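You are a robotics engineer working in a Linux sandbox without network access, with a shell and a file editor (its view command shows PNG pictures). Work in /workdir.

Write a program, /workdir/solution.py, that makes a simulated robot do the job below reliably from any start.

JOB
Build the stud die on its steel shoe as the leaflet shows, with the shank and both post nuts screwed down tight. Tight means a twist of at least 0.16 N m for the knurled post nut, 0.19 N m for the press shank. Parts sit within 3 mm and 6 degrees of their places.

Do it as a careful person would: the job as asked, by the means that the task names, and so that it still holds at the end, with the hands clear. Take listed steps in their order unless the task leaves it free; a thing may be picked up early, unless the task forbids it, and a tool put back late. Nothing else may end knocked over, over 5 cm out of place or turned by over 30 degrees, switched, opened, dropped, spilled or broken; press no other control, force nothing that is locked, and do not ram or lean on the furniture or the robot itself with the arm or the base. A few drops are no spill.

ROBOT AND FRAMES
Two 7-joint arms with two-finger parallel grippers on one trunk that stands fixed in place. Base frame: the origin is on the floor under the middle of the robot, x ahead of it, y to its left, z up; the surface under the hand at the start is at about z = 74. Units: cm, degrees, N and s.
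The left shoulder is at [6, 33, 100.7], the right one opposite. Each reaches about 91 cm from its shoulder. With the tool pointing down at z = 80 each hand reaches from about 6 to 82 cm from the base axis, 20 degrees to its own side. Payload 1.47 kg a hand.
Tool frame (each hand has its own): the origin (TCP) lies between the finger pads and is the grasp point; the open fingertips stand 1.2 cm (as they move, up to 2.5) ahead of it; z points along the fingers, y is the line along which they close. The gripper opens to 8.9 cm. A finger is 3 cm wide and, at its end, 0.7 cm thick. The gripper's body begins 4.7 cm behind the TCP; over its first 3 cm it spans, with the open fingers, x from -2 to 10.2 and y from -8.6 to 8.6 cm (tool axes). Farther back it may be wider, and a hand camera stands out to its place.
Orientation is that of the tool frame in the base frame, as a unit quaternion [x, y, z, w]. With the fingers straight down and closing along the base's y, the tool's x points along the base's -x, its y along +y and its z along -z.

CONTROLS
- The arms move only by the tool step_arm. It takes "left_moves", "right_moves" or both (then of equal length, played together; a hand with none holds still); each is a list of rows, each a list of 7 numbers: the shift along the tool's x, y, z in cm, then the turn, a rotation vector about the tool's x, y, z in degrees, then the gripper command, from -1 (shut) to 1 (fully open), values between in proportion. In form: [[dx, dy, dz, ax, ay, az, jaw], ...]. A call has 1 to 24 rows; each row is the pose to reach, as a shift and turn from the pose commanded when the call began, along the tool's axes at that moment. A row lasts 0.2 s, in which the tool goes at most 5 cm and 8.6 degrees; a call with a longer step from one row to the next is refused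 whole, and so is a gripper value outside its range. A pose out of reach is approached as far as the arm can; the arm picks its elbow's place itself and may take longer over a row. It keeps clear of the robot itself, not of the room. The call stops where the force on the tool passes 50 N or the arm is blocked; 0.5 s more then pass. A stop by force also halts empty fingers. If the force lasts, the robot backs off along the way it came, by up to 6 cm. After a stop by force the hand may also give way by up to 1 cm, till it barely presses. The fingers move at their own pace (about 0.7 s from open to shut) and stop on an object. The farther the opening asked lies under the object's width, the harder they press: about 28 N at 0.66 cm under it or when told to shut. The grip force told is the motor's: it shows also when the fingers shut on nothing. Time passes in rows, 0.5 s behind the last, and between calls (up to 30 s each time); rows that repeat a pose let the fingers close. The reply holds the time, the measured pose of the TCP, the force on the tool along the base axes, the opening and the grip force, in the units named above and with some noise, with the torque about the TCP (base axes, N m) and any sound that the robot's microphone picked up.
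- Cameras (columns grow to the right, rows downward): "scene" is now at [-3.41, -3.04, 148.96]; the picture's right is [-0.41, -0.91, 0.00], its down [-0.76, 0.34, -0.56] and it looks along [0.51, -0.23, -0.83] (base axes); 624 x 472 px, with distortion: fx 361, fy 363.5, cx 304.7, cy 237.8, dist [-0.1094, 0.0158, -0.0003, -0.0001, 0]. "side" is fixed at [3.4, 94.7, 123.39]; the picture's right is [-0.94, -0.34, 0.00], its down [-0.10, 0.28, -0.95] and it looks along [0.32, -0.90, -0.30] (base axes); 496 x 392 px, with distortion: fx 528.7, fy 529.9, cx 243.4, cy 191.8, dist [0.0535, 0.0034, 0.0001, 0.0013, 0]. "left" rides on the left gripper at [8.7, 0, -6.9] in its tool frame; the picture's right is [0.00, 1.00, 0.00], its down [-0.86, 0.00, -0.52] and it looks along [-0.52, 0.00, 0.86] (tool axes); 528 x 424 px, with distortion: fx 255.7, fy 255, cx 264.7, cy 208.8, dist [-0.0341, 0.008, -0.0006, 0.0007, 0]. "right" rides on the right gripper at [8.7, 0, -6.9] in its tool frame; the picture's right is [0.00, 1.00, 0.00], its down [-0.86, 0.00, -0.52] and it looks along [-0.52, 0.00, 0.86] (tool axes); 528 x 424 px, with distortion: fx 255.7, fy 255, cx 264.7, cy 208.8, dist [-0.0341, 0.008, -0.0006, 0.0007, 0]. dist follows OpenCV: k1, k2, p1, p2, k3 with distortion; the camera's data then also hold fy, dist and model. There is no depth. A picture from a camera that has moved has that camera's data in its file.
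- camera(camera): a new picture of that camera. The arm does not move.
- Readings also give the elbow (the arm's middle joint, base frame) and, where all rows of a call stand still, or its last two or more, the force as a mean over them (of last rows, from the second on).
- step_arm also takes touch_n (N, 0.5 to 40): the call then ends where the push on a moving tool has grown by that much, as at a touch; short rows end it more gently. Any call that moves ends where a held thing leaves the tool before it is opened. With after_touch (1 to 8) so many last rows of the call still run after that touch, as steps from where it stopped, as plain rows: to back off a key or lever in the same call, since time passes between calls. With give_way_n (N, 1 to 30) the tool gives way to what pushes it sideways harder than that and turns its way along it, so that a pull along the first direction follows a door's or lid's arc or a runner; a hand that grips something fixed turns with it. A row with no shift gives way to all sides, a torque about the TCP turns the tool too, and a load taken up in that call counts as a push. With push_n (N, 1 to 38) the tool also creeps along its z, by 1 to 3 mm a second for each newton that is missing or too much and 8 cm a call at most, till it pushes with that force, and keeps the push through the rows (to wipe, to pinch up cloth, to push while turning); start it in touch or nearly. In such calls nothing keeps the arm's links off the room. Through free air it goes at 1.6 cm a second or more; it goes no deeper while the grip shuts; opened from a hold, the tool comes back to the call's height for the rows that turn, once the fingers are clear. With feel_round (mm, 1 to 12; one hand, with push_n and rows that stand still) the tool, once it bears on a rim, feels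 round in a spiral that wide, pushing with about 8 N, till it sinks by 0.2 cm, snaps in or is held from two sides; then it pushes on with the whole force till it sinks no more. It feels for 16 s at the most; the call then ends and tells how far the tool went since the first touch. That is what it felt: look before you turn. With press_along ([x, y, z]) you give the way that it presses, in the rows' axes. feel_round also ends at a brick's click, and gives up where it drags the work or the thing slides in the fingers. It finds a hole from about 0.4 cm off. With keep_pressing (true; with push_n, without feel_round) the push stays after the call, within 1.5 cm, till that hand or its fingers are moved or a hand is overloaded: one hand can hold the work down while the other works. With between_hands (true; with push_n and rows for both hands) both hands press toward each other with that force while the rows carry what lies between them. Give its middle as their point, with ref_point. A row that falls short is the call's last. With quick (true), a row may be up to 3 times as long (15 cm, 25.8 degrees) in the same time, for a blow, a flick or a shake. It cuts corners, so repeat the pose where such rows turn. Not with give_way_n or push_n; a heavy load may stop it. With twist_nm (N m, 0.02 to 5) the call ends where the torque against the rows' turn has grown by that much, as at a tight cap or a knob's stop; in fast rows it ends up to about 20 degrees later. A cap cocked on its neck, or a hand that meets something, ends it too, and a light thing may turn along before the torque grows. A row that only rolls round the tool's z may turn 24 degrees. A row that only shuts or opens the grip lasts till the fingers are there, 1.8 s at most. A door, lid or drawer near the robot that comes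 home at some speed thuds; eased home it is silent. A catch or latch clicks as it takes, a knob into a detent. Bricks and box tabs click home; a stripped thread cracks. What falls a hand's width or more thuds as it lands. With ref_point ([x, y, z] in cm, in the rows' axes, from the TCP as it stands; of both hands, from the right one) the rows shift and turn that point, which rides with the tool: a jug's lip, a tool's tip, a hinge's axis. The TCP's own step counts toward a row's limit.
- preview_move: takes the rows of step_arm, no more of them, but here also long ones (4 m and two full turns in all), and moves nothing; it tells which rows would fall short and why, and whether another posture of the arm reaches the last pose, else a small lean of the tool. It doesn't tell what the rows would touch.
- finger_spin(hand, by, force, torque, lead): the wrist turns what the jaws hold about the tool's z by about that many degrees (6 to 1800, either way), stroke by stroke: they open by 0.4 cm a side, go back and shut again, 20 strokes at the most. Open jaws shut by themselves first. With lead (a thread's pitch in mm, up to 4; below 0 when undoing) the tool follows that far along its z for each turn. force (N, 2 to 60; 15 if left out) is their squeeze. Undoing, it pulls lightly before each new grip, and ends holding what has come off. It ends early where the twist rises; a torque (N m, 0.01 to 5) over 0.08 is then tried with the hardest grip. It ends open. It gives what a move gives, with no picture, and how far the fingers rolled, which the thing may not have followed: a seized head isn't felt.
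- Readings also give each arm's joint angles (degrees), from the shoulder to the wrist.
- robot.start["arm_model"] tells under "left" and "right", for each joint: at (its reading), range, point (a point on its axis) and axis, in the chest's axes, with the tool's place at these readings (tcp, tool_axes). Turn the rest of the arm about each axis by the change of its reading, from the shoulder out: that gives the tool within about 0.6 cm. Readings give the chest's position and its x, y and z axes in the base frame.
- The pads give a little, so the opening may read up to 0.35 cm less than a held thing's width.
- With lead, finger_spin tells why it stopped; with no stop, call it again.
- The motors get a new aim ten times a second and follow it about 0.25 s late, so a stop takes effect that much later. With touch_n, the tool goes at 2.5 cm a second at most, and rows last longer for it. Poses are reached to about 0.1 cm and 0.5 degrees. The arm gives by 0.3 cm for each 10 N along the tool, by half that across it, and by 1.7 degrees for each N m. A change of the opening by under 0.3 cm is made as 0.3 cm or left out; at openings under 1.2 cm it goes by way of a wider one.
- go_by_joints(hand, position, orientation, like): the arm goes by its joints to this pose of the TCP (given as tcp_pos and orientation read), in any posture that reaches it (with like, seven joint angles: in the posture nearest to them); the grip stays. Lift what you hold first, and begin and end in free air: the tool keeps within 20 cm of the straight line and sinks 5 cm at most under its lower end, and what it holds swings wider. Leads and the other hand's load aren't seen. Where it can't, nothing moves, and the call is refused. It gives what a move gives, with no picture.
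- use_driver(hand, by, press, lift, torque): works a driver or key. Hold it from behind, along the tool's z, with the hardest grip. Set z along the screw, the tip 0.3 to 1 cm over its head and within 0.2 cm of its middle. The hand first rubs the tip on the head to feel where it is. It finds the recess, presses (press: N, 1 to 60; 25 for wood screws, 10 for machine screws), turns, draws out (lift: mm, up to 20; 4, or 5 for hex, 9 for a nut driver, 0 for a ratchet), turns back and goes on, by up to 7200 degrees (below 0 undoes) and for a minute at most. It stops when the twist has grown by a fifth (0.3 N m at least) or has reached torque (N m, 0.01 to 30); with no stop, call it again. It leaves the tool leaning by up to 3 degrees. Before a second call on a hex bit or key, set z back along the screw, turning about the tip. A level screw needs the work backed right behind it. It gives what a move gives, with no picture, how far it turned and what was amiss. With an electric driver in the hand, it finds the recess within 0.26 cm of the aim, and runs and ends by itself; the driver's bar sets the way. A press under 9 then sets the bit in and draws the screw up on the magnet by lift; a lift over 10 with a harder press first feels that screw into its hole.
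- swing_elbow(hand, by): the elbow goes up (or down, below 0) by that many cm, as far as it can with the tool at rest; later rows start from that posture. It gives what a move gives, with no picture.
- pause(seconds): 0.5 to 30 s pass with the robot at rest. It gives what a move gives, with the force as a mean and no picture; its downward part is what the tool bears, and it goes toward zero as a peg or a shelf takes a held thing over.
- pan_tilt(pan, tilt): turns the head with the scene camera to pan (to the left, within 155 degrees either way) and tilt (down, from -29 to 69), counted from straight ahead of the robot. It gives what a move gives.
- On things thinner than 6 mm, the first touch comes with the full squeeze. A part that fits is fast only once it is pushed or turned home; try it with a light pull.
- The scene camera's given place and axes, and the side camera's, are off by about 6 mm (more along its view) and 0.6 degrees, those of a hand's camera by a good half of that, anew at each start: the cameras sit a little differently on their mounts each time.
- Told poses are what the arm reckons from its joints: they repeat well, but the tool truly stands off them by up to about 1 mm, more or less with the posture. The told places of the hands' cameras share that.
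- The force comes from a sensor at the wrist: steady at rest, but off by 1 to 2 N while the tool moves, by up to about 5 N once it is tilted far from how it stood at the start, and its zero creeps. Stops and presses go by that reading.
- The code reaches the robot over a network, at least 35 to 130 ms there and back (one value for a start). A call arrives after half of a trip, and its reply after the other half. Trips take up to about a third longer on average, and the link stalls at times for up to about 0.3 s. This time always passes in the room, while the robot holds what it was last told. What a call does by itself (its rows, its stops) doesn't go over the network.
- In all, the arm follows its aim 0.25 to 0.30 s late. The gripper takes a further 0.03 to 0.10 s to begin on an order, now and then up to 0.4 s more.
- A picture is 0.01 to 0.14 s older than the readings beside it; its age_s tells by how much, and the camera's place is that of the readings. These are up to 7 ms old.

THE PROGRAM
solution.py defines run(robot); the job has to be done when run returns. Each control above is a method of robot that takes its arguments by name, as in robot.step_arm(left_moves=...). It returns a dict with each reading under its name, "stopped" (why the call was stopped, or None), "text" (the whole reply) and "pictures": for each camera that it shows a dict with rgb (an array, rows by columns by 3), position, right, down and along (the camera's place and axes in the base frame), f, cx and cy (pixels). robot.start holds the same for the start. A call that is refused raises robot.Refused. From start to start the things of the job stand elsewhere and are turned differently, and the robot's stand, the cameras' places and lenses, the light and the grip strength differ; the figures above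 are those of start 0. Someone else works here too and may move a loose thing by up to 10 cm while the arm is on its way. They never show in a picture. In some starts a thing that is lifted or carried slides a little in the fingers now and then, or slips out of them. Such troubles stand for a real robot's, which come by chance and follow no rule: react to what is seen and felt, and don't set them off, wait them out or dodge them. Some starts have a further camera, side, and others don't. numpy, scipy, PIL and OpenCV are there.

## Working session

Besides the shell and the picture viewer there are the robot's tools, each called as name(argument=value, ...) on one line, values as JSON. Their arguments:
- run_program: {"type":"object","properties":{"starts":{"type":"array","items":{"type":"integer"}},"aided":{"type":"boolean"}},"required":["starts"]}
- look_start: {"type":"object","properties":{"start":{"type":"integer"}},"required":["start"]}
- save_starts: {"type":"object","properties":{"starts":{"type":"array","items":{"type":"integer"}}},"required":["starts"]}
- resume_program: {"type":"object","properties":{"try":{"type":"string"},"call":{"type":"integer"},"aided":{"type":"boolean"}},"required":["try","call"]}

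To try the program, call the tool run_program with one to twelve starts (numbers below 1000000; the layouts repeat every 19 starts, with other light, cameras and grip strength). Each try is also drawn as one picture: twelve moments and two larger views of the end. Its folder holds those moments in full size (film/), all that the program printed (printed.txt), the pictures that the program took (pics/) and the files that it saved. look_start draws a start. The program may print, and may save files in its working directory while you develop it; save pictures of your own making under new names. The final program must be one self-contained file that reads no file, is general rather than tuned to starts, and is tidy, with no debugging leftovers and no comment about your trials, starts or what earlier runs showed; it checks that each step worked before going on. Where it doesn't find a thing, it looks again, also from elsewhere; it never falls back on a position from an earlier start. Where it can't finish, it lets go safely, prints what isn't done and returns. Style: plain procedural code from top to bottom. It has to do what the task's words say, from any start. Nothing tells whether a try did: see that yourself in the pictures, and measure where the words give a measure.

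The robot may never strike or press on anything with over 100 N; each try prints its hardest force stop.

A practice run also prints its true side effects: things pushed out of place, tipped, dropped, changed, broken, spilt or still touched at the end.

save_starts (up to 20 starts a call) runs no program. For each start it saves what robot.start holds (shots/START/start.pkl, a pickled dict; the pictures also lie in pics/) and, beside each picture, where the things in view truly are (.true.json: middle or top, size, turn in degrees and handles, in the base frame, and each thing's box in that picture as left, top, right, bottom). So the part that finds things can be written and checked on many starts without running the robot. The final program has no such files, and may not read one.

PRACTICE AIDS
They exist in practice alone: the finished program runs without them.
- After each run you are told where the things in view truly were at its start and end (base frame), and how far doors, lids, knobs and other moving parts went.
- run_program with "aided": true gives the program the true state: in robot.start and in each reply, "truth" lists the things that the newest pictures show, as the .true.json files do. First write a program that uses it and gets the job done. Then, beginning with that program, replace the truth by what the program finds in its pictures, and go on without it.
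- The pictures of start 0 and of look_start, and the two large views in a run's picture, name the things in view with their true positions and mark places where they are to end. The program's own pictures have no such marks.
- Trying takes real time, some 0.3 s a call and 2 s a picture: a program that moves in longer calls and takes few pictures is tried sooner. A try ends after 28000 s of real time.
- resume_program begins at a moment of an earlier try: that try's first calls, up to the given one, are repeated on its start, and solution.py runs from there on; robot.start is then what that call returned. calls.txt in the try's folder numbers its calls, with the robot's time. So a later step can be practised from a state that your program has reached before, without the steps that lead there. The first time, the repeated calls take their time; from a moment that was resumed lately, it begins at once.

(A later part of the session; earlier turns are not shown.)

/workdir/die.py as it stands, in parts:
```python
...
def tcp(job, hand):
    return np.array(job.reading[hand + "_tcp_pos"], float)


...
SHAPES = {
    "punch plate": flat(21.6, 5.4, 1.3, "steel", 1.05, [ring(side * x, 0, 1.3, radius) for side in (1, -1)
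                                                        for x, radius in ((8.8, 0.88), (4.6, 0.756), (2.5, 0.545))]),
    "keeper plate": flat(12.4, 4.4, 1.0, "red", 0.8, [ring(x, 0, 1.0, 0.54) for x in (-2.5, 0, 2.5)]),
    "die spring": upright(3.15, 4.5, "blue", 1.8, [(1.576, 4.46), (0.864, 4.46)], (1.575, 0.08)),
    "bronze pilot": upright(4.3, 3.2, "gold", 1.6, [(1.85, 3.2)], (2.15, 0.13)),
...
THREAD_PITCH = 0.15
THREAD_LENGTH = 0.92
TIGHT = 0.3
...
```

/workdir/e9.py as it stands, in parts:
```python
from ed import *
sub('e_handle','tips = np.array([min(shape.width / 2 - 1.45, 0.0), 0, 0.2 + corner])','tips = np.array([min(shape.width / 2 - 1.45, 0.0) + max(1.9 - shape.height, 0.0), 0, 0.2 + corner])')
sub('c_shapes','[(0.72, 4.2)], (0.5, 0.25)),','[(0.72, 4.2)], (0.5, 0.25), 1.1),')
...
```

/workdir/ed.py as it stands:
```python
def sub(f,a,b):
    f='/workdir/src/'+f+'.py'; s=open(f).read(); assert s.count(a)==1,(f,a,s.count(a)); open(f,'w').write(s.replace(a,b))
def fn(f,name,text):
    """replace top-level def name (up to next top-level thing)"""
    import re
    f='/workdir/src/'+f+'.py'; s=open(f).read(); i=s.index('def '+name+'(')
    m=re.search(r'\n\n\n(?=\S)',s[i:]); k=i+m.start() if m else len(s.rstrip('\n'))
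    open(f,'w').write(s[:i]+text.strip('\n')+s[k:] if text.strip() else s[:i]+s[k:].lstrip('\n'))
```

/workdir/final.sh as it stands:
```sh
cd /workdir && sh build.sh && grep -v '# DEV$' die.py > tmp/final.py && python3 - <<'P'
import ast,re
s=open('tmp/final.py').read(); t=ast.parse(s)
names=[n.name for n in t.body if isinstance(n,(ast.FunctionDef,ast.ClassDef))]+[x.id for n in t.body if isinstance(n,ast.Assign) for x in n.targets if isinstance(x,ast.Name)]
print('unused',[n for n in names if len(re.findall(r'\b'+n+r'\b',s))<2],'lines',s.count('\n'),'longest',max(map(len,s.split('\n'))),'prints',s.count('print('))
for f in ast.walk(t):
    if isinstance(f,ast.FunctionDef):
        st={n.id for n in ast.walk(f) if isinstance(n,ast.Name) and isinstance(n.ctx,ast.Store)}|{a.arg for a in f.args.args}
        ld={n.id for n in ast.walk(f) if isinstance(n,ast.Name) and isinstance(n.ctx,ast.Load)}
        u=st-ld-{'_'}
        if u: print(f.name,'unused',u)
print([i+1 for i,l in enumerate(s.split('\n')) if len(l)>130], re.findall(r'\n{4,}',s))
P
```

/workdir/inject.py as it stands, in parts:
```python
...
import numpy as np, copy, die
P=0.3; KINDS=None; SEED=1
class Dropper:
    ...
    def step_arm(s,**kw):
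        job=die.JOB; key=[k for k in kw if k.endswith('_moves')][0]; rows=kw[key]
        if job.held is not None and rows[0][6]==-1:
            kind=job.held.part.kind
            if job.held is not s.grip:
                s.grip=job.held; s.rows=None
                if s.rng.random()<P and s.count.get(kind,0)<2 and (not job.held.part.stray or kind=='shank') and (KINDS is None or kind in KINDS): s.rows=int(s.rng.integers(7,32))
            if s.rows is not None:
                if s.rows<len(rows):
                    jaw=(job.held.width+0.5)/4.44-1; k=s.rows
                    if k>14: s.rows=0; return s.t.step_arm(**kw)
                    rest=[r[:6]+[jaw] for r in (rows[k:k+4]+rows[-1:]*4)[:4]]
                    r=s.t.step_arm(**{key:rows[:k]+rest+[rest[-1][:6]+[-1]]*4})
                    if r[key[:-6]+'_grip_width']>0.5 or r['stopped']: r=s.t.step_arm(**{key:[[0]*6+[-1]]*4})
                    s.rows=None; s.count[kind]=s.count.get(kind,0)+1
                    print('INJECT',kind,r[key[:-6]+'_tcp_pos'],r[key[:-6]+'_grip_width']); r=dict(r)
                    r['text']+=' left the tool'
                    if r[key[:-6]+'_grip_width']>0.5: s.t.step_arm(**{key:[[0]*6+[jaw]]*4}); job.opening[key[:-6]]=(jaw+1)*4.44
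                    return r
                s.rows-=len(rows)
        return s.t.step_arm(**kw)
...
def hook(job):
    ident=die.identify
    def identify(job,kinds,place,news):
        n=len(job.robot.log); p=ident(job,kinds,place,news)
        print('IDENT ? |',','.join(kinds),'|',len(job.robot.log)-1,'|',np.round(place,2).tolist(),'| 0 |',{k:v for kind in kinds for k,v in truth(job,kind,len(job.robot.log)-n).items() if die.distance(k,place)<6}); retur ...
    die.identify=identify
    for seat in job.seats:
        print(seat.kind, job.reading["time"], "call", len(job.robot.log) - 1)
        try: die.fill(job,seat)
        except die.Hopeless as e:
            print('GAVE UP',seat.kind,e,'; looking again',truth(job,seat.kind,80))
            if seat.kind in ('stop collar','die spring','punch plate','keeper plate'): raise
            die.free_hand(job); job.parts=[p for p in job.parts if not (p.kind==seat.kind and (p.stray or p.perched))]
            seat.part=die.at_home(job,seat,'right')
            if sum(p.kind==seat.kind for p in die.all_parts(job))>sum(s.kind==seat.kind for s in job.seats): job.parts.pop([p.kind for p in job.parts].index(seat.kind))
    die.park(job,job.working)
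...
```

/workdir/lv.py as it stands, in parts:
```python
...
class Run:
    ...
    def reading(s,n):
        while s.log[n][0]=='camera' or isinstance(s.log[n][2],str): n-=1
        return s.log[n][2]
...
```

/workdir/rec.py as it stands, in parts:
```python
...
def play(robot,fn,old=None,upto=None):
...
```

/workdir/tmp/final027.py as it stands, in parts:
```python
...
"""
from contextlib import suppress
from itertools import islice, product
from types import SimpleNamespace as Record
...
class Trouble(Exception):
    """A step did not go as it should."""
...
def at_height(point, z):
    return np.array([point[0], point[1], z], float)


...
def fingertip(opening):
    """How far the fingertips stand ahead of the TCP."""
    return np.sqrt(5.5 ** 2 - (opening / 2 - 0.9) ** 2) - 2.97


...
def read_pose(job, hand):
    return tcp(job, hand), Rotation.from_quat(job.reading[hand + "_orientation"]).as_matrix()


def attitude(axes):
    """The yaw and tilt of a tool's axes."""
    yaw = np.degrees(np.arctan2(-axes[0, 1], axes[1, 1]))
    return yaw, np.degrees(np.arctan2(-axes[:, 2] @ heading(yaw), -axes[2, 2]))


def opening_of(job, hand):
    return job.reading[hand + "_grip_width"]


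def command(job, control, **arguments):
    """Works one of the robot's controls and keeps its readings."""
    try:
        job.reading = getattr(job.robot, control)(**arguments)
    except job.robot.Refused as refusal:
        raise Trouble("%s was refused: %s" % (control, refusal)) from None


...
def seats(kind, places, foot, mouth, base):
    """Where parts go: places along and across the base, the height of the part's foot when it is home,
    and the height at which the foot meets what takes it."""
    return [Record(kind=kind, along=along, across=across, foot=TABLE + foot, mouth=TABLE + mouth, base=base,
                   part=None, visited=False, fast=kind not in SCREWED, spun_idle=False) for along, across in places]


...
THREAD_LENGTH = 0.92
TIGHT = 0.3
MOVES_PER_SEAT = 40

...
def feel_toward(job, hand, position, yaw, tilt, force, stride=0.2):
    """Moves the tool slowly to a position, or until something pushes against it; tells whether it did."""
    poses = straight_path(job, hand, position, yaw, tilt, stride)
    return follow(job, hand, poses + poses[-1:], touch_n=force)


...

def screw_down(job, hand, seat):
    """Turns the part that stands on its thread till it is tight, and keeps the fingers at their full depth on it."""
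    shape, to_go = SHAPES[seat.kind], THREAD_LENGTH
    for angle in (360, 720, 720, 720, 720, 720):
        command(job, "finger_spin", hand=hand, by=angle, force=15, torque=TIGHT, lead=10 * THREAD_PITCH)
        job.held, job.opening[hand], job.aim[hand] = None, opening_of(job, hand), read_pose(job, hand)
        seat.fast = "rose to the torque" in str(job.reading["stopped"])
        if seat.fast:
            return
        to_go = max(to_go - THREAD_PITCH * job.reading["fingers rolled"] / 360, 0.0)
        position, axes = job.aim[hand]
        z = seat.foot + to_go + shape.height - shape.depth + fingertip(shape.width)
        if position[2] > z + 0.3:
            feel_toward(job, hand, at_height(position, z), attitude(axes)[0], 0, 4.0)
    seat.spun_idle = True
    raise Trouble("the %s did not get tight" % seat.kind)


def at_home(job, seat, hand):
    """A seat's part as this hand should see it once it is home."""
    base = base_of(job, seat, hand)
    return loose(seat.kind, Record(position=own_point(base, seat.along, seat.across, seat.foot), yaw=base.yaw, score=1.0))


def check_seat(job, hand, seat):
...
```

```bash
cd /workdir; python3 - <<'E'
from ed import *
sub('a_base','from contextlib import suppress\n','import re\nfrom contextlib import suppress\n')
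sub('e_handle','TIGHT = 0.3\n','TIGHT = {"shank": 0.19, "post nut": 0.16}\nTIGHTENING = 0.3\n')
fn('e_handle','screw_down','''def screw_down(job, hand, seat):
    """Turns the part that stands on its thread till it is tight, and keeps the fingers at their full depth on it.

    More than the needed twist is asked for; where the fingers slip short of that, the twist they reached counts.
    """
    shape, to_go, twist = SHAPES[seat.kind], THREAD_LENGTH, 0.0
    for angle in (360, 720, 720, 720, 720, 720):
        command(job, "finger_spin", hand=hand, by=angle, force=15, torque=TIGHTENING, lead=10 * THREAD_PITCH)
        print("  spin", job.reading["stopped"], job.reading["fingers rolled"], tcp(job, hand), job.reading[hand + "_ft_force"])  # DEV
        job.held, job.opening[hand], job.aim[hand] = None, opening_of(job, hand), read_pose(job, hand)
        stop = str(job.reading["stopped"])
        if "rose to the torque" in stop:
            twist = TIGHTENING
            break
        twist = max([twist] + [float(number) for number in re.findall(r"(\\d+\\.\\d+) N m", stop)])
        to_go = max(to_go - THREAD_PITCH * job.reading["fingers rolled"] / 360, 0.0)
        position, axes = job.aim[hand]
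        z = seat.foot + to_go + shape.height - shape.depth + fingertip(shape.width)
        if position[2] > z + 0.3:
            feel_toward(job, hand, at_height(position, z), attitude(axes)[0], 0, 4.0)
    seat.fast, seat.spun_idle = twist > TIGHT[seat.kind], twist == 0
    if not seat.fast:
        raise Trouble("the %s did not get tight" % seat.kind)
''')
E
sh final.sh; python3 - <<'E'
s=open('/workdir/inject.py').read()
s=s.replace("P=0.3; KINDS=None; SEED=1","P=0.3; KINDS=None; SEED=1; LAST=99; MOST=2")
s=s.replace("s.count.get(kind,0)<2","s.count.get(kind,0)<MOST").replace("for seat in job.seats:\n        print(seat.kind","for seat in job.seats[:LAST]:\n        print(seat.kind")
open('/workdir/inject.py','w').write(s)
E
cat > solution.py <<'E'
import sys; sys.path.insert(0,'/workdir')
import rec, die, inject
inject.P=0.6; inject.LAST=7; inject.MOST=4; inject.SEED=2
def run(robot):
    rec.play(robot, inject.run)
E
```

```text
unused [] lines 1762 longest 126 prints 3
[] []
```

run_program(starts=[134,135,136,137,138,139,140,141,142,143,144,145], aided=true)

```text
start 134: the program ran to its end; ended at 1494 s after 676 calls; force stops 0; side effects: none; picture: runs/029_start134/film.png
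truly, at the start (base frame, cm): bronze pilot middle [63.1, 15.2, 75.6], turned -65.0 degrees; nest pin middle [52.0, 17.0, 76.0], turned -90.0 degrees; nest pin middle [52.0, 13.0, 76.0], turned -90.0 degrees; nest pin middle [52.0, 9.0, 76.0], turned -90.0 degrees; nest pin middle [52.0, 5.0, 76.0], turned -90.0 degrees; punch plate middle [35.4, -20.5, 76.1], turned -85.0 degrees; keeper plate middle [47.4, -48.2, 74.5], turned -21.0 degrees; anvil middle [41.8, 1.2, 75.3], turned -174.0 degrees; stop collar middle [51.7, -3.3, 75.3], turned 128.0 degrees; die spring middle [62.3, -26.7, 76.2], turned -145.0 degrees; punch middle [56.0, 17.0, 76.7], turned -90.0 degrees; headed dowel middle [56.0, 9.0, 76.4], turned -90.0 degrees; anvil middle [60.9, -8.6, 75.3], turned -68.0 degrees; stop collar middle [37.1, 15.4, 75.3], turned -129.0 degrees; die spring middle [40.9, -37.7, 76.2], turned -34.0 degrees; punch middle [56.0, 13.0, 76.7], turned -90.0 degrees
truly, at the end (base frame, cm): bronze pilot middle [50.0, -20.0, 76.9], turned -140.0 degrees; nest pin middle [53.1, -23.8, 77.0], turned 141.0 degrees; nest pin middle [46.9, -23.8, 77.0], turned -130.0 degrees; nest pin middle [46.9, -16.2, 77.0], turned -100.0 degrees; nest pin middle [53.1, -16.2, 77.0], turned -70.0 degrees; punch plate middle [35.4, -20.5, 76.1], turned -85.0 degrees; keeper plate middle [47.4, -48.2, 74.5], turned -21.0 degrees; anvil middle [50.0, -15.4, 76.6], turned 167.0 degrees; stop collar middle [51.7, -3.3, 75.3], turned 128.0 degrees; die spring middle [62.3, -26.7, 76.2], turned -145.0 degrees; punch middle [56.0, 17.0, 76.7], turned -90.0 degrees; headed dowel middle [56.0, 9.0, 76.4], turned -90.0 degrees; anvil middle [50.0, -24.6, 76.6], turned -135.0 degrees; stop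 collar middle [37.1, 15.4, 75.3], turned -129.0 degrees; die spring middle [40.9, -37.7, 76.2], turned -34.0 degrees; punch middle [56.0, 13.0, 76.7], turned -90.0 degrees
0 slips 5 injected 5 troubles Not fitted: stop collar, stop collar, die spring, die spring, punch pl

start 135: the program ran to its end; ended at 867 s after 416 calls; force stops 0; side effects: none; picture: runs/029_start135/film.png
truly, at the start (base frame, cm): bronze pilot middle [40.8, -16.3, 75.6], turned 68.0 degrees; nest pin middle [57.0, 7.0, 76.0], turned -90.0 degrees; nest pin middle [57.0, 3.0, 76.0], turned -90.0 degrees; nest pin middle [57.0, -1.0, 76.0], turned -90.0 degrees; nest pin middle [57.0, -5.0, 76.0], turned -90.0 degrees; punch plate middle [42.2, -37.2, 76.1], turned -83.0 degrees; keeper plate middle [57.8, -72.7, 74.5], turned -7.0 degrees; anvil middle [48.4, 0.1, 75.3], turned -110.0 degrees; stop collar middle [68.2, -7.2, 75.3], turned 10.0 degrees; die spring middle [58.2, -49.5, 76.2], turned -81.0 degrees; punch middle [61.0, 7.0, 76.7], turned -90.0 degrees; headed dowel middle [61.0, -1.0, 76.4], turned -90.0 degrees; anvil middle [65.3, 13.4, 75.3], turned -77.0 degrees; stop collar middle [41.1, -1.0, 75.3], turned -115.0 degrees; die spring middle [35.3, -55.9, 76.2], turned -133.0 degrees; punch middle [61.0, 3.0, 76.7], turned -90.0 degrees
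truly, at the end (base frame, cm): bronze pilot middle [55.0, -30.0, 76.9], turned 98.0 degrees; nest pin middle [58.1, -33.8, 77.0], turned -100.0 degrees; nest pin middle [51.9, -33.8, 77.0], turned 25.0 degrees; nest pin middle [58.1, -26.2, 77.0], turned -110.0 degrees; nest pin middle [51.9, -26.2, 77.0], turned -79.0 degrees; punch plate middle [42.2, -37.2, 76.1], turned -83.0 degrees; keeper plate middle [57.8, -72.7, 74.5], turned -7.0 degrees; anvil middle [55.0, -34.6, 76.6], turned -167.0 degrees; stop collar middle [68.2, -7.2, 75.3], turned 10.0 degrees; die spring middle [58.2, -49.5, 76.2], turned -81.0 degrees; punch middle [61.0, 7.0, 76.7], turned -90.0 degrees; headed dowel middle [61.0, -1.0, 76.4], turned -90.0 degrees; anvil middle [55.0, -25.4, 76.6], turned -57.0 degrees; stop collar middle [41.1, -1.0, 75.3], turned -115.0 degrees; die spring middle [35.3, -55.9, 76.2], turned -133.0 degrees; punch middle [61.0, 3.0, 76.7], turned -90.0 degrees
0 slips 3 injected 4 troubles Not fitted: stop collar, stop collar, die spring, die spring, punch pl

start 136: the program ran to its end; ended at 1926 s after 894 calls; force stops 0; side effects: none; picture: runs/029_start136/film.png
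truly, at the start (base frame, cm): bronze pilot middle [43.1, 22.6, 75.6], turned 148.0 degrees; nest pin middle [57.0, 17.0, 76.0], turned -90.0 degrees; nest pin middle [57.0, 13.0, 76.0], turned -90.0 degrees; nest pin middle [57.0, 9.0, 76.0], turned -90.0 degrees; nest pin middle [57.0, 5.0, 76.0], turned -90.0 degrees; punch plate middle [41.4, -10.6, 76.1], turned -78.0 degrees; keeper plate middle [44.9, -64.5, 74.5], turned -95.0 degrees; anvil middle [67.7, 21.9, 75.3], turned -156.0 degrees; stop collar middle [73.6, 12.3, 75.3], turned 71.0 degrees; die spring middle [44.9, -43.4, 76.2], turned 85.0 degrees; punch middle [61.0, 17.0, 76.7], turned -90.0 degrees; headed dowel middle [61.0, 9.0, 76.4], turned -90.0 degrees; anvil middle [75.0, 4.5, 75.3], turned -11.0 degrees; stop collar middle [62.5, -10.4, 75.3], turned -42.0 degrees; die spring middle [38.9, -47.1, 76.2], turned 159.0 degrees; punch middle [61.0, 13.0, 76.7], turned -90.0 degrees
truly, at the end (base frame, cm): bronze pilot middle [55.0, -20.0, 76.9], turned -11.0 degrees; nest pin middle [58.1, -23.8, 77.0], turned 8.0 degrees; nest pin middle [51.9, -23.8, 77.0], turned -100.0 degrees; nest pin middle [58.1, -16.2, 77.0], turned 166.0 degrees; nest pin middle [51.9, -16.2, 77.0], turned 163.0 degrees; punch plate middle [41.4, -10.6, 76.1], turned -78.0 degrees; keeper plate middle [44.9, -64.5, 74.5], turned -95.0 degrees; anvil middle [55.0, -15.4, 76.6], turned 95.0 degrees; stop collar middle [73.6, 12.3, 75.3], turned 71.0 degrees; die spring middle [44.9, -43.4, 76.2], turned 85.0 degrees; punch middle [61.0, 17.0, 76.7], turned -90.0 degrees; headed dowel middle [61.0, 9.0, 76.4], turned -90.0 degrees; anvil middle [55.0, -24.6, 76.6], turned -51.0 degrees; stop collar middle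 [62.5, -10.4, 75.3], turned -42.0 degrees; die spring middle [38.9, -47.1, 76.2], turned 159.0 degrees; punch middle [61.0, 13.0, 76.7], turned -90.0 degrees
4 slips 5 injected 11 troubles Not fitted: stop collar, stop collar, die spring, die spring, punch pl

start 137: the program ran to its end; ended at 1446 s after 662 calls; force stops 0; side effects: none; picture: runs/029_start137/film.png
truly, at the start (base frame, cm): bronze pilot middle [41.9, 0.9, 75.6], turned 147.0 degrees; nest pin middle [47.0, 22.0, 76.0], turned -90.0 degrees; nest pin middle [47.0, 18.0, 76.0], turned -90.0 degrees; nest pin middle [47.0, 14.0, 76.0], turned -90.0 degrees; nest pin middle [47.0, 10.0, 76.0], turned -90.0 degrees; punch plate middle [31.4, -15.2, 76.1], turned -83.0 degrees; keeper plate middle [56.3, -16.7, 74.5], turned -57.0 degrees; anvil middle [28.0, 13.5, 75.3], turned -151.0 degrees; stop collar middle [42.5, 29.2, 75.3], turned 173.0 degrees; die spring middle [54.0, -28.6, 76.2], turned 29.0 degrees; punch middle [51.0, 22.0, 76.7], turned -90.0 degrees; headed dowel middle [51.0, 14.0, 76.4], turned -90.0 degrees; anvil middle [31.1, 2.7, 75.3], turned -48.0 degrees; stop collar middle [33.8, 11.1, 75.3], turned -65.0 degrees; die spring middle [50.4, -52.2, 76.2], turned -113.0 degrees; punch middle [51.0, 18.0, 76.7], turned -90.0 degrees
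truly, at the end (base frame, cm): bronze pilot middle [45.0, -15.0, 76.9], turned 127.0 degrees; nest pin middle [48.1, -18.8, 77.0], turned -136.0 degrees; nest pin middle [41.9, -18.8, 77.0], turned -126.0 degrees; nest pin middle [48.1, -11.2, 77.0], turned -113.0 degrees; nest pin middle [41.9, -11.2, 77.0], turned -120.0 degrees; punch plate middle [31.4, -15.2, 76.1], turned -83.0 degrees; keeper plate middle [56.3, -16.7, 74.5], turned -57.0 degrees; anvil middle [45.1, -19.6, 76.6], turned -169.0 degrees; stop collar middle [42.5, 29.2, 75.3], turned 173.0 degrees; die spring middle [54.0, -28.6, 76.2], turned 29.0 degrees; punch middle [51.0, 22.0, 76.7], turned -90.0 degrees; headed dowel middle [51.0, 14.0, 76.4], turned -90.0 degrees; anvil middle [45.1, -10.4, 76.6], turned -55.0 degrees; stop collar middle [33.8, 11.1, 75.3], turned -65.0 degrees; die spring middle [50.4, -52.2, 76.2], turned -113.0 degrees; punch middle [51.0, 18.0, 76.7], turned -90.0 degrees
0 slips 5 injected 7 troubles Not fitted: stop collar, stop collar, die spring, die spring, punch pl

start 138: the program ran to its end; ended at 949 s after 443 calls; force stops 0; side effects: none; picture: runs/029_start138/film.png
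truly, at the start (base frame, cm): bronze pilot middle [41.0, -0.7, 75.6], turned -90.0 degrees; nest pin middle [57.0, 22.0, 76.0], turned -90.0 degrees; nest pin middle [57.0, 18.0, 76.0], turned -90.0 degrees; nest pin middle [57.0, 14.0, 76.0], turned -90.0 degrees; nest pin middle [57.0, 10.0, 76.0], turned -90.0 degrees; punch plate middle [43.7, -19.8, 76.1], turned -91.0 degrees; keeper plate middle [46.2, -55.6, 74.5], turned 69.0 degrees; anvil middle [60.3, 2.2, 75.3], turned -161.0 degrees; stop collar middle [52.8, 3.5, 75.3], turned -154.0 degrees; die spring middle [47.7, -40.7, 76.2], turned 106.0 degrees; punch middle [61.0, 22.0, 76.7], turned -90.0 degrees; headed dowel middle [61.0, 14.0, 76.4], turned -90.0 degrees; anvil middle [65.4, -11.5, 75.3], turned -75.0 degrees; stop collar middle [80.3, 16.5, 75.3], turned 78.0 degrees; die spring middle [57.1, -47.8, 76.2], turned 115.0 degrees; punch middle [61.0, 18.0, 76.7], turned -90.0 degrees
truly, at the end (base frame, cm): bronze pilot middle [55.0, -15.0, 76.9], turned -70.0 degrees; nest pin middle [58.1, -11.2, 77.0], turned -100.0 degrees; nest pin middle [58.1, -18.8, 77.0], turned 19.0 degrees; nest pin middle [51.9, -18.8, 77.0], turned -130.0 degrees; nest pin middle [51.9, -11.2, 77.0], turned -70.0 degrees; punch plate middle [43.7, -19.8, 76.1], turned -91.0 degrees; keeper plate middle [46.2, -55.6, 74.5], turned 69.0 degrees; anvil middle [55.0, -19.5, 76.6], turned -59.0 degrees; stop collar middle [52.8, 3.5, 75.3], turned -154.0 degrees; die spring middle [47.7, -40.7, 76.2], turned 106.0 degrees; punch middle [61.0, 22.0, 76.7], turned -90.0 degrees; headed dowel middle [61.0, 14.0, 76.4], turned -90.0 degrees; anvil middle [55.0, -10.4, 76.6], turned -82.0 degrees; stop collar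 middle [80.3, 16.5, 75.3], turned 78.0 degrees; die spring middle [57.1, -47.8, 76.2], turned 115.0 degrees; punch middle [61.0, 18.0, 76.7], turned -90.0 degrees
0 slips 3 injected 3 troubles Not fitted: stop collar, stop collar, die spring, die spring, punch pl

start 139: the program ran to its end; ended at 1278 s after 599 calls; force stops 0; side effects: none; picture: runs/029_start139/film.png
truly, at the start (base frame, cm): bronze pilot middle [64.1, -17.5, 75.6], turned 65.0 degrees; nest pin middle [57.0, 12.0, 76.0], turned -90.0 degrees; nest pin middle [57.0, 8.0, 76.0], turned -90.0 degrees; nest pin middle [57.0, 4.0, 76.0], turned -90.0 degrees; nest pin middle [57.0, 0.0, 76.0], turned -90.0 degrees; punch plate middle [43.4, -21.9, 76.1], turned -95.0 degrees; keeper plate middle [53.8, -62.7, 74.5], turned -158.0 degrees; anvil middle [55.2, -10.3, 75.3], turned 52.0 degrees; stop collar middle [45.8, 2.6, 75.3], turned -26.0 degrees; die spring middle [70.5, -48.9, 76.2], turned -168.0 degrees; punch middle [61.0, 12.0, 76.7], turned -90.0 degrees; headed dowel middle [61.0, 4.0, 76.4], turned -90.0 degrees; anvil middle [70.8, -11.1, 75.3], turned 99.0 degrees; stop collar middle [43.1, 12.0, 75.3], turned 146.0 degrees; die spring middle [66.2, -34.4, 76.2], turned -114.0 degrees; punch middle [61.0, 8.0, 76.7], turned -90.0 degrees
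truly, at the end (base frame, cm): bronze pilot middle [55.0, -25.0, 76.9], turned -29.0 degrees; nest pin middle [51.9, -21.2, 77.0], turned 48.0 degrees; nest pin middle [58.1, -28.8, 77.0], turned -90.0 degrees; nest pin middle [51.9, -28.8, 77.0], turned 6.0 degrees; nest pin middle [58.1, -21.2, 77.0], turned -110.0 degrees; punch plate middle [43.4, -21.9, 76.1], turned -95.0 degrees; keeper plate middle [53.8, -62.7, 74.5], turned -158.0 degrees; anvil middle [55.0, -29.6, 76.6], turned -124.0 degrees; stop collar middle [45.8, 2.6, 75.3], turned -26.0 degrees; die spring middle [70.5, -48.9, 76.2], turned -168.0 degrees; punch middle [61.0, 12.0, 76.7], turned -90.0 degrees; headed dowel middle [61.0, 4.0, 76.4], turned -90.0 degrees; anvil middle [55.0, -20.4, 76.6], turned 126.0 degrees; stop collar middle [43.1, 12.0, 75.3], turned 146.0 degrees; die spring middle [66.2, -34.4, 76.2], turned -114.0 degrees; punch middle [61.0, 8.0, 76.7], turned -90.0 degrees
0 slips 5 injected 6 troubles Not fitted: stop collar, stop collar, die spring, die spring, punch pl

start 140: the program ran to its end; ended at 1640 s after 771 calls; force stops 0; side effects: none; picture: runs/029_start140/film.png
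truly, at the start (base frame, cm): bronze pilot middle [40.2, 14.1, 75.6], turned -45.0 degrees; nest pin middle [52.0, 27.0, 76.0], turned -90.0 degrees; nest pin middle [52.0, 23.0, 76.0], turned -90.0 degrees; nest pin middle [52.0, 19.0, 76.0], turned -90.0 degrees; nest pin middle [52.0, 15.0, 76.0], turned -90.0 degrees; punch plate middle [34.9, -7.8, 76.1], turned -86.0 degrees; keeper plate middle [39.0, -34.5, 74.5], turned -13.0 degrees; anvil middle [42.3, 2.9, 75.3], turned 83.0 degrees; stop collar middle [35.3, 35.0, 75.3], turned -153.0 degrees; die spring middle [57.2, 5.3, 76.2], turned -148.0 degrees; punch middle [56.0, 27.0, 76.7], turned -90.0 degrees; headed dowel middle [56.0, 19.0, 76.4], turned -90.0 degrees; anvil middle [47.2, 9.4, 75.3], turned 9.0 degrees; stop collar middle [69.0, 20.0, 75.3], turned -150.0 degrees; die spring middle [56.8, -27.7, 76.2], turned -114.0 degrees; punch middle [56.0, 23.0, 76.7], turned -90.0 degrees
truly, at the end (base frame, cm): bronze pilot middle [50.0, -10.0, 76.9], turned -36.0 degrees; nest pin middle [51.9, -5.5, 77.1], turned -26.0 degrees; nest pin middle [46.9, -13.8, 77.0], turned -120.0 degrees; nest pin middle [53.1, -6.2, 77.0], turned 23.0 degrees; nest pin middle [46.9, -6.2, 77.0], turned -90.0 degrees; punch plate middle [34.9, -7.8, 76.1], turned -86.0 degrees; keeper plate middle [39.0, -34.5, 74.5], turned -13.0 degrees; anvil middle [50.0, -14.6, 76.6], turned -59.0 degrees; stop collar middle [35.3, 35.0, 75.3], turned -153.0 degrees; die spring middle [57.2, 5.3, 76.2], turned -148.0 degrees; punch middle [56.0, 27.0, 76.7], turned -90.0 degrees; headed dowel middle [56.0, 19.0, 76.4], turned -90.0 degrees; anvil middle [49.9, -5.4, 76.6], turned 59.0 degrees; stop collar middle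 [69.0, 20.0, 75.3], turned -150.0 degrees; die spring middle [56.8, -27.7, 76.2], turned -114.0 degrees; punch middle [56.0, 23.0, 76.7], turned -90.0 degrees
0 slips 4 injected 14 troubles GAVE UP nest pin the nest pin could not be fitted ; looking again {(51 / Not fitted: stop collar, stop collar, die spring, die spring, punch pl

start 141: the program ran to its end; ended at 1176 s after 539 calls; force stops 0; side effects: none; picture: runs/029_start141/film.png
truly, at the start (base frame, cm): bronze pilot middle [39.3, 0.4, 75.6], turned 106.0 degrees; nest pin middle [47.0, 7.0, 76.0], turned -90.0 degrees; nest pin middle [47.0, 3.0, 76.0], turned -90.0 degrees; nest pin middle [47.0, -1.0, 76.0], turned -90.0 degrees; nest pin middle [47.0, -5.0, 76.0], turned -90.0 degrees; punch plate middle [34.2, -37.6, 76.1], turned -82.0 degrees; keeper plate middle [41.9, -63.5, 74.5], turned 163.0 degrees; anvil middle [29.1, -23.7, 75.3], turned 180.0 degrees; stop collar middle [62.0, -9.5, 75.3], turned -130.0 degrees; die spring middle [61.1, -39.9, 76.2], turned -3.0 degrees; punch middle [51.0, 7.0, 76.7], turned -90.0 degrees; headed dowel middle [51.0, -1.0, 76.4], turned -90.0 degrees; anvil middle [41.0, 9.0, 75.3], turned -119.0 degrees; stop collar middle [33.4, -13.8, 75.3], turned -25.0 degrees; die spring middle [31.0, -52.5, 76.2], turned 54.0 degrees; punch middle [51.0, 3.0, 76.7], turned -90.0 degrees
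truly, at the end (base frame, cm): bronze pilot middle [45.0, -30.0, 76.9], turned 93.0 degrees; nest pin middle [48.1, -33.8, 77.0], turned 179.0 degrees; nest pin middle [41.9, -33.8, 77.0], turned -123.0 degrees; nest pin middle [48.1, -26.2, 77.0], turned -110.0 degrees; nest pin middle [41.9, -26.2, 77.0], turned -80.0 degrees; punch plate middle [34.2, -37.6, 76.1], turned -82.0 degrees; keeper plate middle [41.9, -63.5, 74.5], turned 163.0 degrees; anvil middle [45.0, -34.6, 76.6], turned 49.0 degrees; stop collar middle [62.0, -9.5, 75.3], turned -130.0 degrees; die spring middle [61.1, -39.9, 76.2], turned -3.0 degrees; punch middle [51.0, 7.0, 76.7], turned -90.0 degrees; headed dowel middle [51.0, -1.0, 76.4], turned -90.0 degrees; anvil middle [45.0, -25.4, 76.6], turned -86.0 degrees; stop collar middle [33.4, -13.8, 75.3], turned -25.0 degrees; die spring middle [31.0, -52.5, 76.2], turned 54.0 degrees; punch middle [51.0, 3.0, 76.7], turned -90.0 degrees
0 slips 3 injected 5 troubles Not fitted: stop collar, stop collar, die spring, die spring, punch pl

start 142: the program ran to its end; ended at 2407 s after 1135 calls; force stops 0; side effects: none; picture: runs/029_start142/film.png
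truly, at the start (base frame, cm): bronze pilot middle [57.0, 21.3, 75.6], turned -50.0 degrees; nest pin middle [67.0, 27.0, 76.0], turned -90.0 degrees; nest pin middle [67.0, 23.0, 76.0], turned -90.0 degrees; nest pin middle [67.0, 19.0, 76.0], turned -90.0 degrees; nest pin middle [67.0, 15.0, 76.0], turned -90.0 degrees; punch plate middle [53.3, -12.4, 76.1], turned -104.0 degrees; keeper plate middle [61.5, -38.2, 74.5], turned 174.0 degrees; anvil middle [79.8, 11.7, 75.3], turned 109.0 degrees; stop collar middle [55.7, 7.6, 75.3], turned -38.0 degrees; die spring middle [86.2, -48.1, 76.2], turned 48.0 degrees; punch middle [71.0, 27.0, 76.7], turned -90.0 degrees; headed dowel middle [71.0, 19.0, 76.4], turned -90.0 degrees; anvil middle [63.4, 7.8, 75.3], turned -2.0 degrees; stop collar middle [69.1, 4.7, 75.3], turned 113.0 degrees; die spring middle [49.2, -36.4, 76.2], turned -130.0 degrees; punch middle [71.0, 23.0, 76.7], turned -90.0 degrees
truly, at the end (base frame, cm): bronze pilot middle [60.7, -29.0, 75.6], turned 71.0 degrees; nest pin middle [68.1, -13.8, 77.0], turned -148.0 degrees; nest pin middle [61.9, -6.2, 77.0], turned -50.0 degrees; nest pin middle [61.9, -13.8, 77.0], turned 99.0 degrees; nest pin middle [68.1, -6.2, 77.0], turned -19.0 degrees; punch plate middle [50.1, -55.0, 76.1], turned 154.0 degrees; keeper plate middle [61.5, -38.2, 74.5], turned 174.0 degrees; anvil middle [65.0, -14.6, 76.6], turned 135.0 degrees; stop collar middle [55.7, 7.6, 75.3], turned -38.0 degrees; die spring middle [86.2, -48.1, 76.2], turned 48.0 degrees; punch middle [71.0, 27.0, 76.7], turned -90.0 degrees; headed dowel middle [71.0, 19.0, 76.4], turned -90.0 degrees; anvil middle [65.1, -5.4, 76.6], turned 48.0 degrees; stop collar middle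 [69.1, 4.7, 75.3], turned 113.0 degrees; die spring middle [49.2, -36.4, 76.2], turned -130.0 degrees; punch middle [71.0, 23.0, 76.7], turned -90.0 degrees
0 slips 5 injected 12 troubles GAVE UP bronze pilot the bronze pilot could not be fitted ; looking ag / Not fitted: stop collar, stop collar, die spring, die spring, punch pl

start 143: the program ran to its end; ended at 1314 s after 606 calls; force stops 0; side effects: none; picture: runs/029_start143/film.png
truly, at the start (base frame, cm): bronze pilot middle [61.4, 22.1, 75.6], turned -79.0 degrees; nest pin middle [52.0, 12.0, 76.0], turned -90.0 degrees; nest pin middle [52.0, 8.0, 76.0], turned -90.0 degrees; nest pin middle [52.0, 4.0, 76.0], turned -90.0 degrees; nest pin middle [52.0, 0.0, 76.0], turned -90.0 degrees; punch plate middle [37.0, -25.8, 76.1], turned -87.0 degrees; keeper plate middle [37.2, -51.0, 74.5], turned -64.0 degrees; anvil middle [44.1, 6.6, 75.3], turned 9.0 degrees; stop collar middle [46.4, -9.0, 75.3], turned 47.0 degrees; die spring middle [56.4, -57.6, 76.2], turned -161.0 degrees; punch middle [56.0, 12.0, 76.7], turned -90.0 degrees; headed dowel middle [56.0, 4.0, 76.4], turned -90.0 degrees; anvil middle [35.8, -8.4, 75.3], turned 53.0 degrees; stop collar middle [57.2, -18.9, 75.3], turned 114.0 degrees; die spring middle [63.1, -35.6, 76.2], turned 18.0 degrees; punch middle [56.0, 8.0, 76.7], turned -90.0 degrees
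truly, at the end (base frame, cm): bronze pilot middle [50.0, -25.0, 76.9], turned 179.0 degrees; nest pin middle [46.9, -21.2, 77.0], turned 120.0 degrees; nest pin middle [46.9, -28.8, 77.0], turned 104.0 degrees; nest pin middle [53.1, -28.8, 77.0], turned 56.0 degrees; nest pin middle [53.1, -21.2, 77.0], turned -97.0 degrees; punch plate middle [37.0, -25.8, 76.1], turned -87.0 degrees; keeper plate middle [37.2, -51.0, 74.5], turned -64.0 degrees; anvil middle [50.0, -29.6, 76.6], turned -97.0 degrees; stop collar middle [46.4, -9.0, 75.3], turned 47.0 degrees; die spring middle [56.4, -57.6, 76.2], turned -161.0 degrees; punch middle [56.0, 12.0, 76.7], turned -90.0 degrees; headed dowel middle [56.0, 4.0, 76.4], turned -90.0 degrees; anvil middle [50.0, -20.4, 76.6], turned 73.0 degrees; stop collar middle [57.2, -18.9, 75.3], turned 114.0 degrees; die spring middle [63.1, -35.6, 76.2], turned 18.0 degrees; punch middle [56.0, 8.0, 76.7], turned -90.0 degrees
0 slips 5 injected 5 troubles Not fitted: stop collar, stop collar, die spring, die spring, punch pl

start 144: the program ran to its end; ended at 2434 s after 1094 calls; force stops 0; side effects: none; picture: runs/029_start144/film.png
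truly, at the start (base frame, cm): bronze pilot middle [47.7, 2.5, 75.6], turned -153.0 degrees; nest pin middle [42.0, 32.0, 76.0], turned -90.0 degrees; nest pin middle [42.0, 28.0, 76.0], turned -90.0 degrees; nest pin middle [42.0, 24.0, 76.0], turned -90.0 degrees; nest pin middle [42.0, 20.0, 76.0], turned -90.0 degrees; punch plate middle [28.2, 0.3, 76.1], turned -98.0 degrees; keeper plate middle [44.7, -25.6, 74.5], turned 42.0 degrees; anvil middle [37.3, 18.5, 75.3], turned 61.0 degrees; stop collar middle [24.7, 15.6, 75.3], turned -112.0 degrees; die spring middle [50.1, -4.9, 76.2], turned -98.0 degrees; punch middle [46.0, 32.0, 76.7], turned -90.0 degrees; headed dowel middle [46.0, 24.0, 76.4], turned -90.0 degrees; anvil middle [53.6, 16.4, 75.3], turned -119.0 degrees; stop collar middle [27.2, 25.6, 75.3], turned 62.0 degrees; die spring middle [49.0, -9.9, 76.2], turned 177.0 degrees; punch middle [46.0, 28.0, 76.7], turned -90.0 degrees
truly, at the end (base frame, cm): 
1 slips 3 injected 16 troubles GAVE UP nest pin the nest pin could not be fitted ; looking again {} / Not fitted: stop collar, stop collar, die spring, die spring, punch pl

start 145: the program ran to its end; ended at 1757 s after 846 calls; force stops 0; side effects: none; picture: runs/029_start145/film.png
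truly, at the start (base frame, cm): bronze pilot middle [65.4, -28.7, 75.6], turned 104.0 degrees; nest pin middle [57.0, 12.0, 76.0], turned -90.0 degrees; nest pin middle [57.0, 8.0, 76.0], turned -90.0 degrees; nest pin middle [57.0, 4.0, 76.0], turned -90.0 degrees; nest pin middle [57.0, 0.0, 76.0], turned -90.0 degrees; punch plate middle [43.9, -22.7, 76.1], turned -89.0 degrees; keeper plate middle [41.7, -43.6, 74.5], turned 113.0 degrees; anvil middle [66.0, -20.5, 75.3], turned -81.0 degrees; stop collar middle [41.0, -5.5, 75.3], turned -91.0 degrees; die spring middle [66.2, -38.9, 76.2], turned 165.0 degrees; punch middle [61.0, 12.0, 76.7], turned -90.0 degrees; headed dowel middle [61.0, 4.0, 76.4], turned -90.0 degrees; anvil middle [63.6, -9.8, 75.3], turned 24.0 degrees; stop collar middle [47.5, 7.2, 75.3], turned -81.0 degrees; die spring middle [58.1, -50.0, 76.2], turned -78.0 degrees; punch middle [61.0, 8.0, 76.7], turned -90.0 degrees
truly, at the end (base frame, cm): 
4 slips 6 injected 12 troubles Not fitted: stop collar, stop collar, die spring, die spring, punch pl
```

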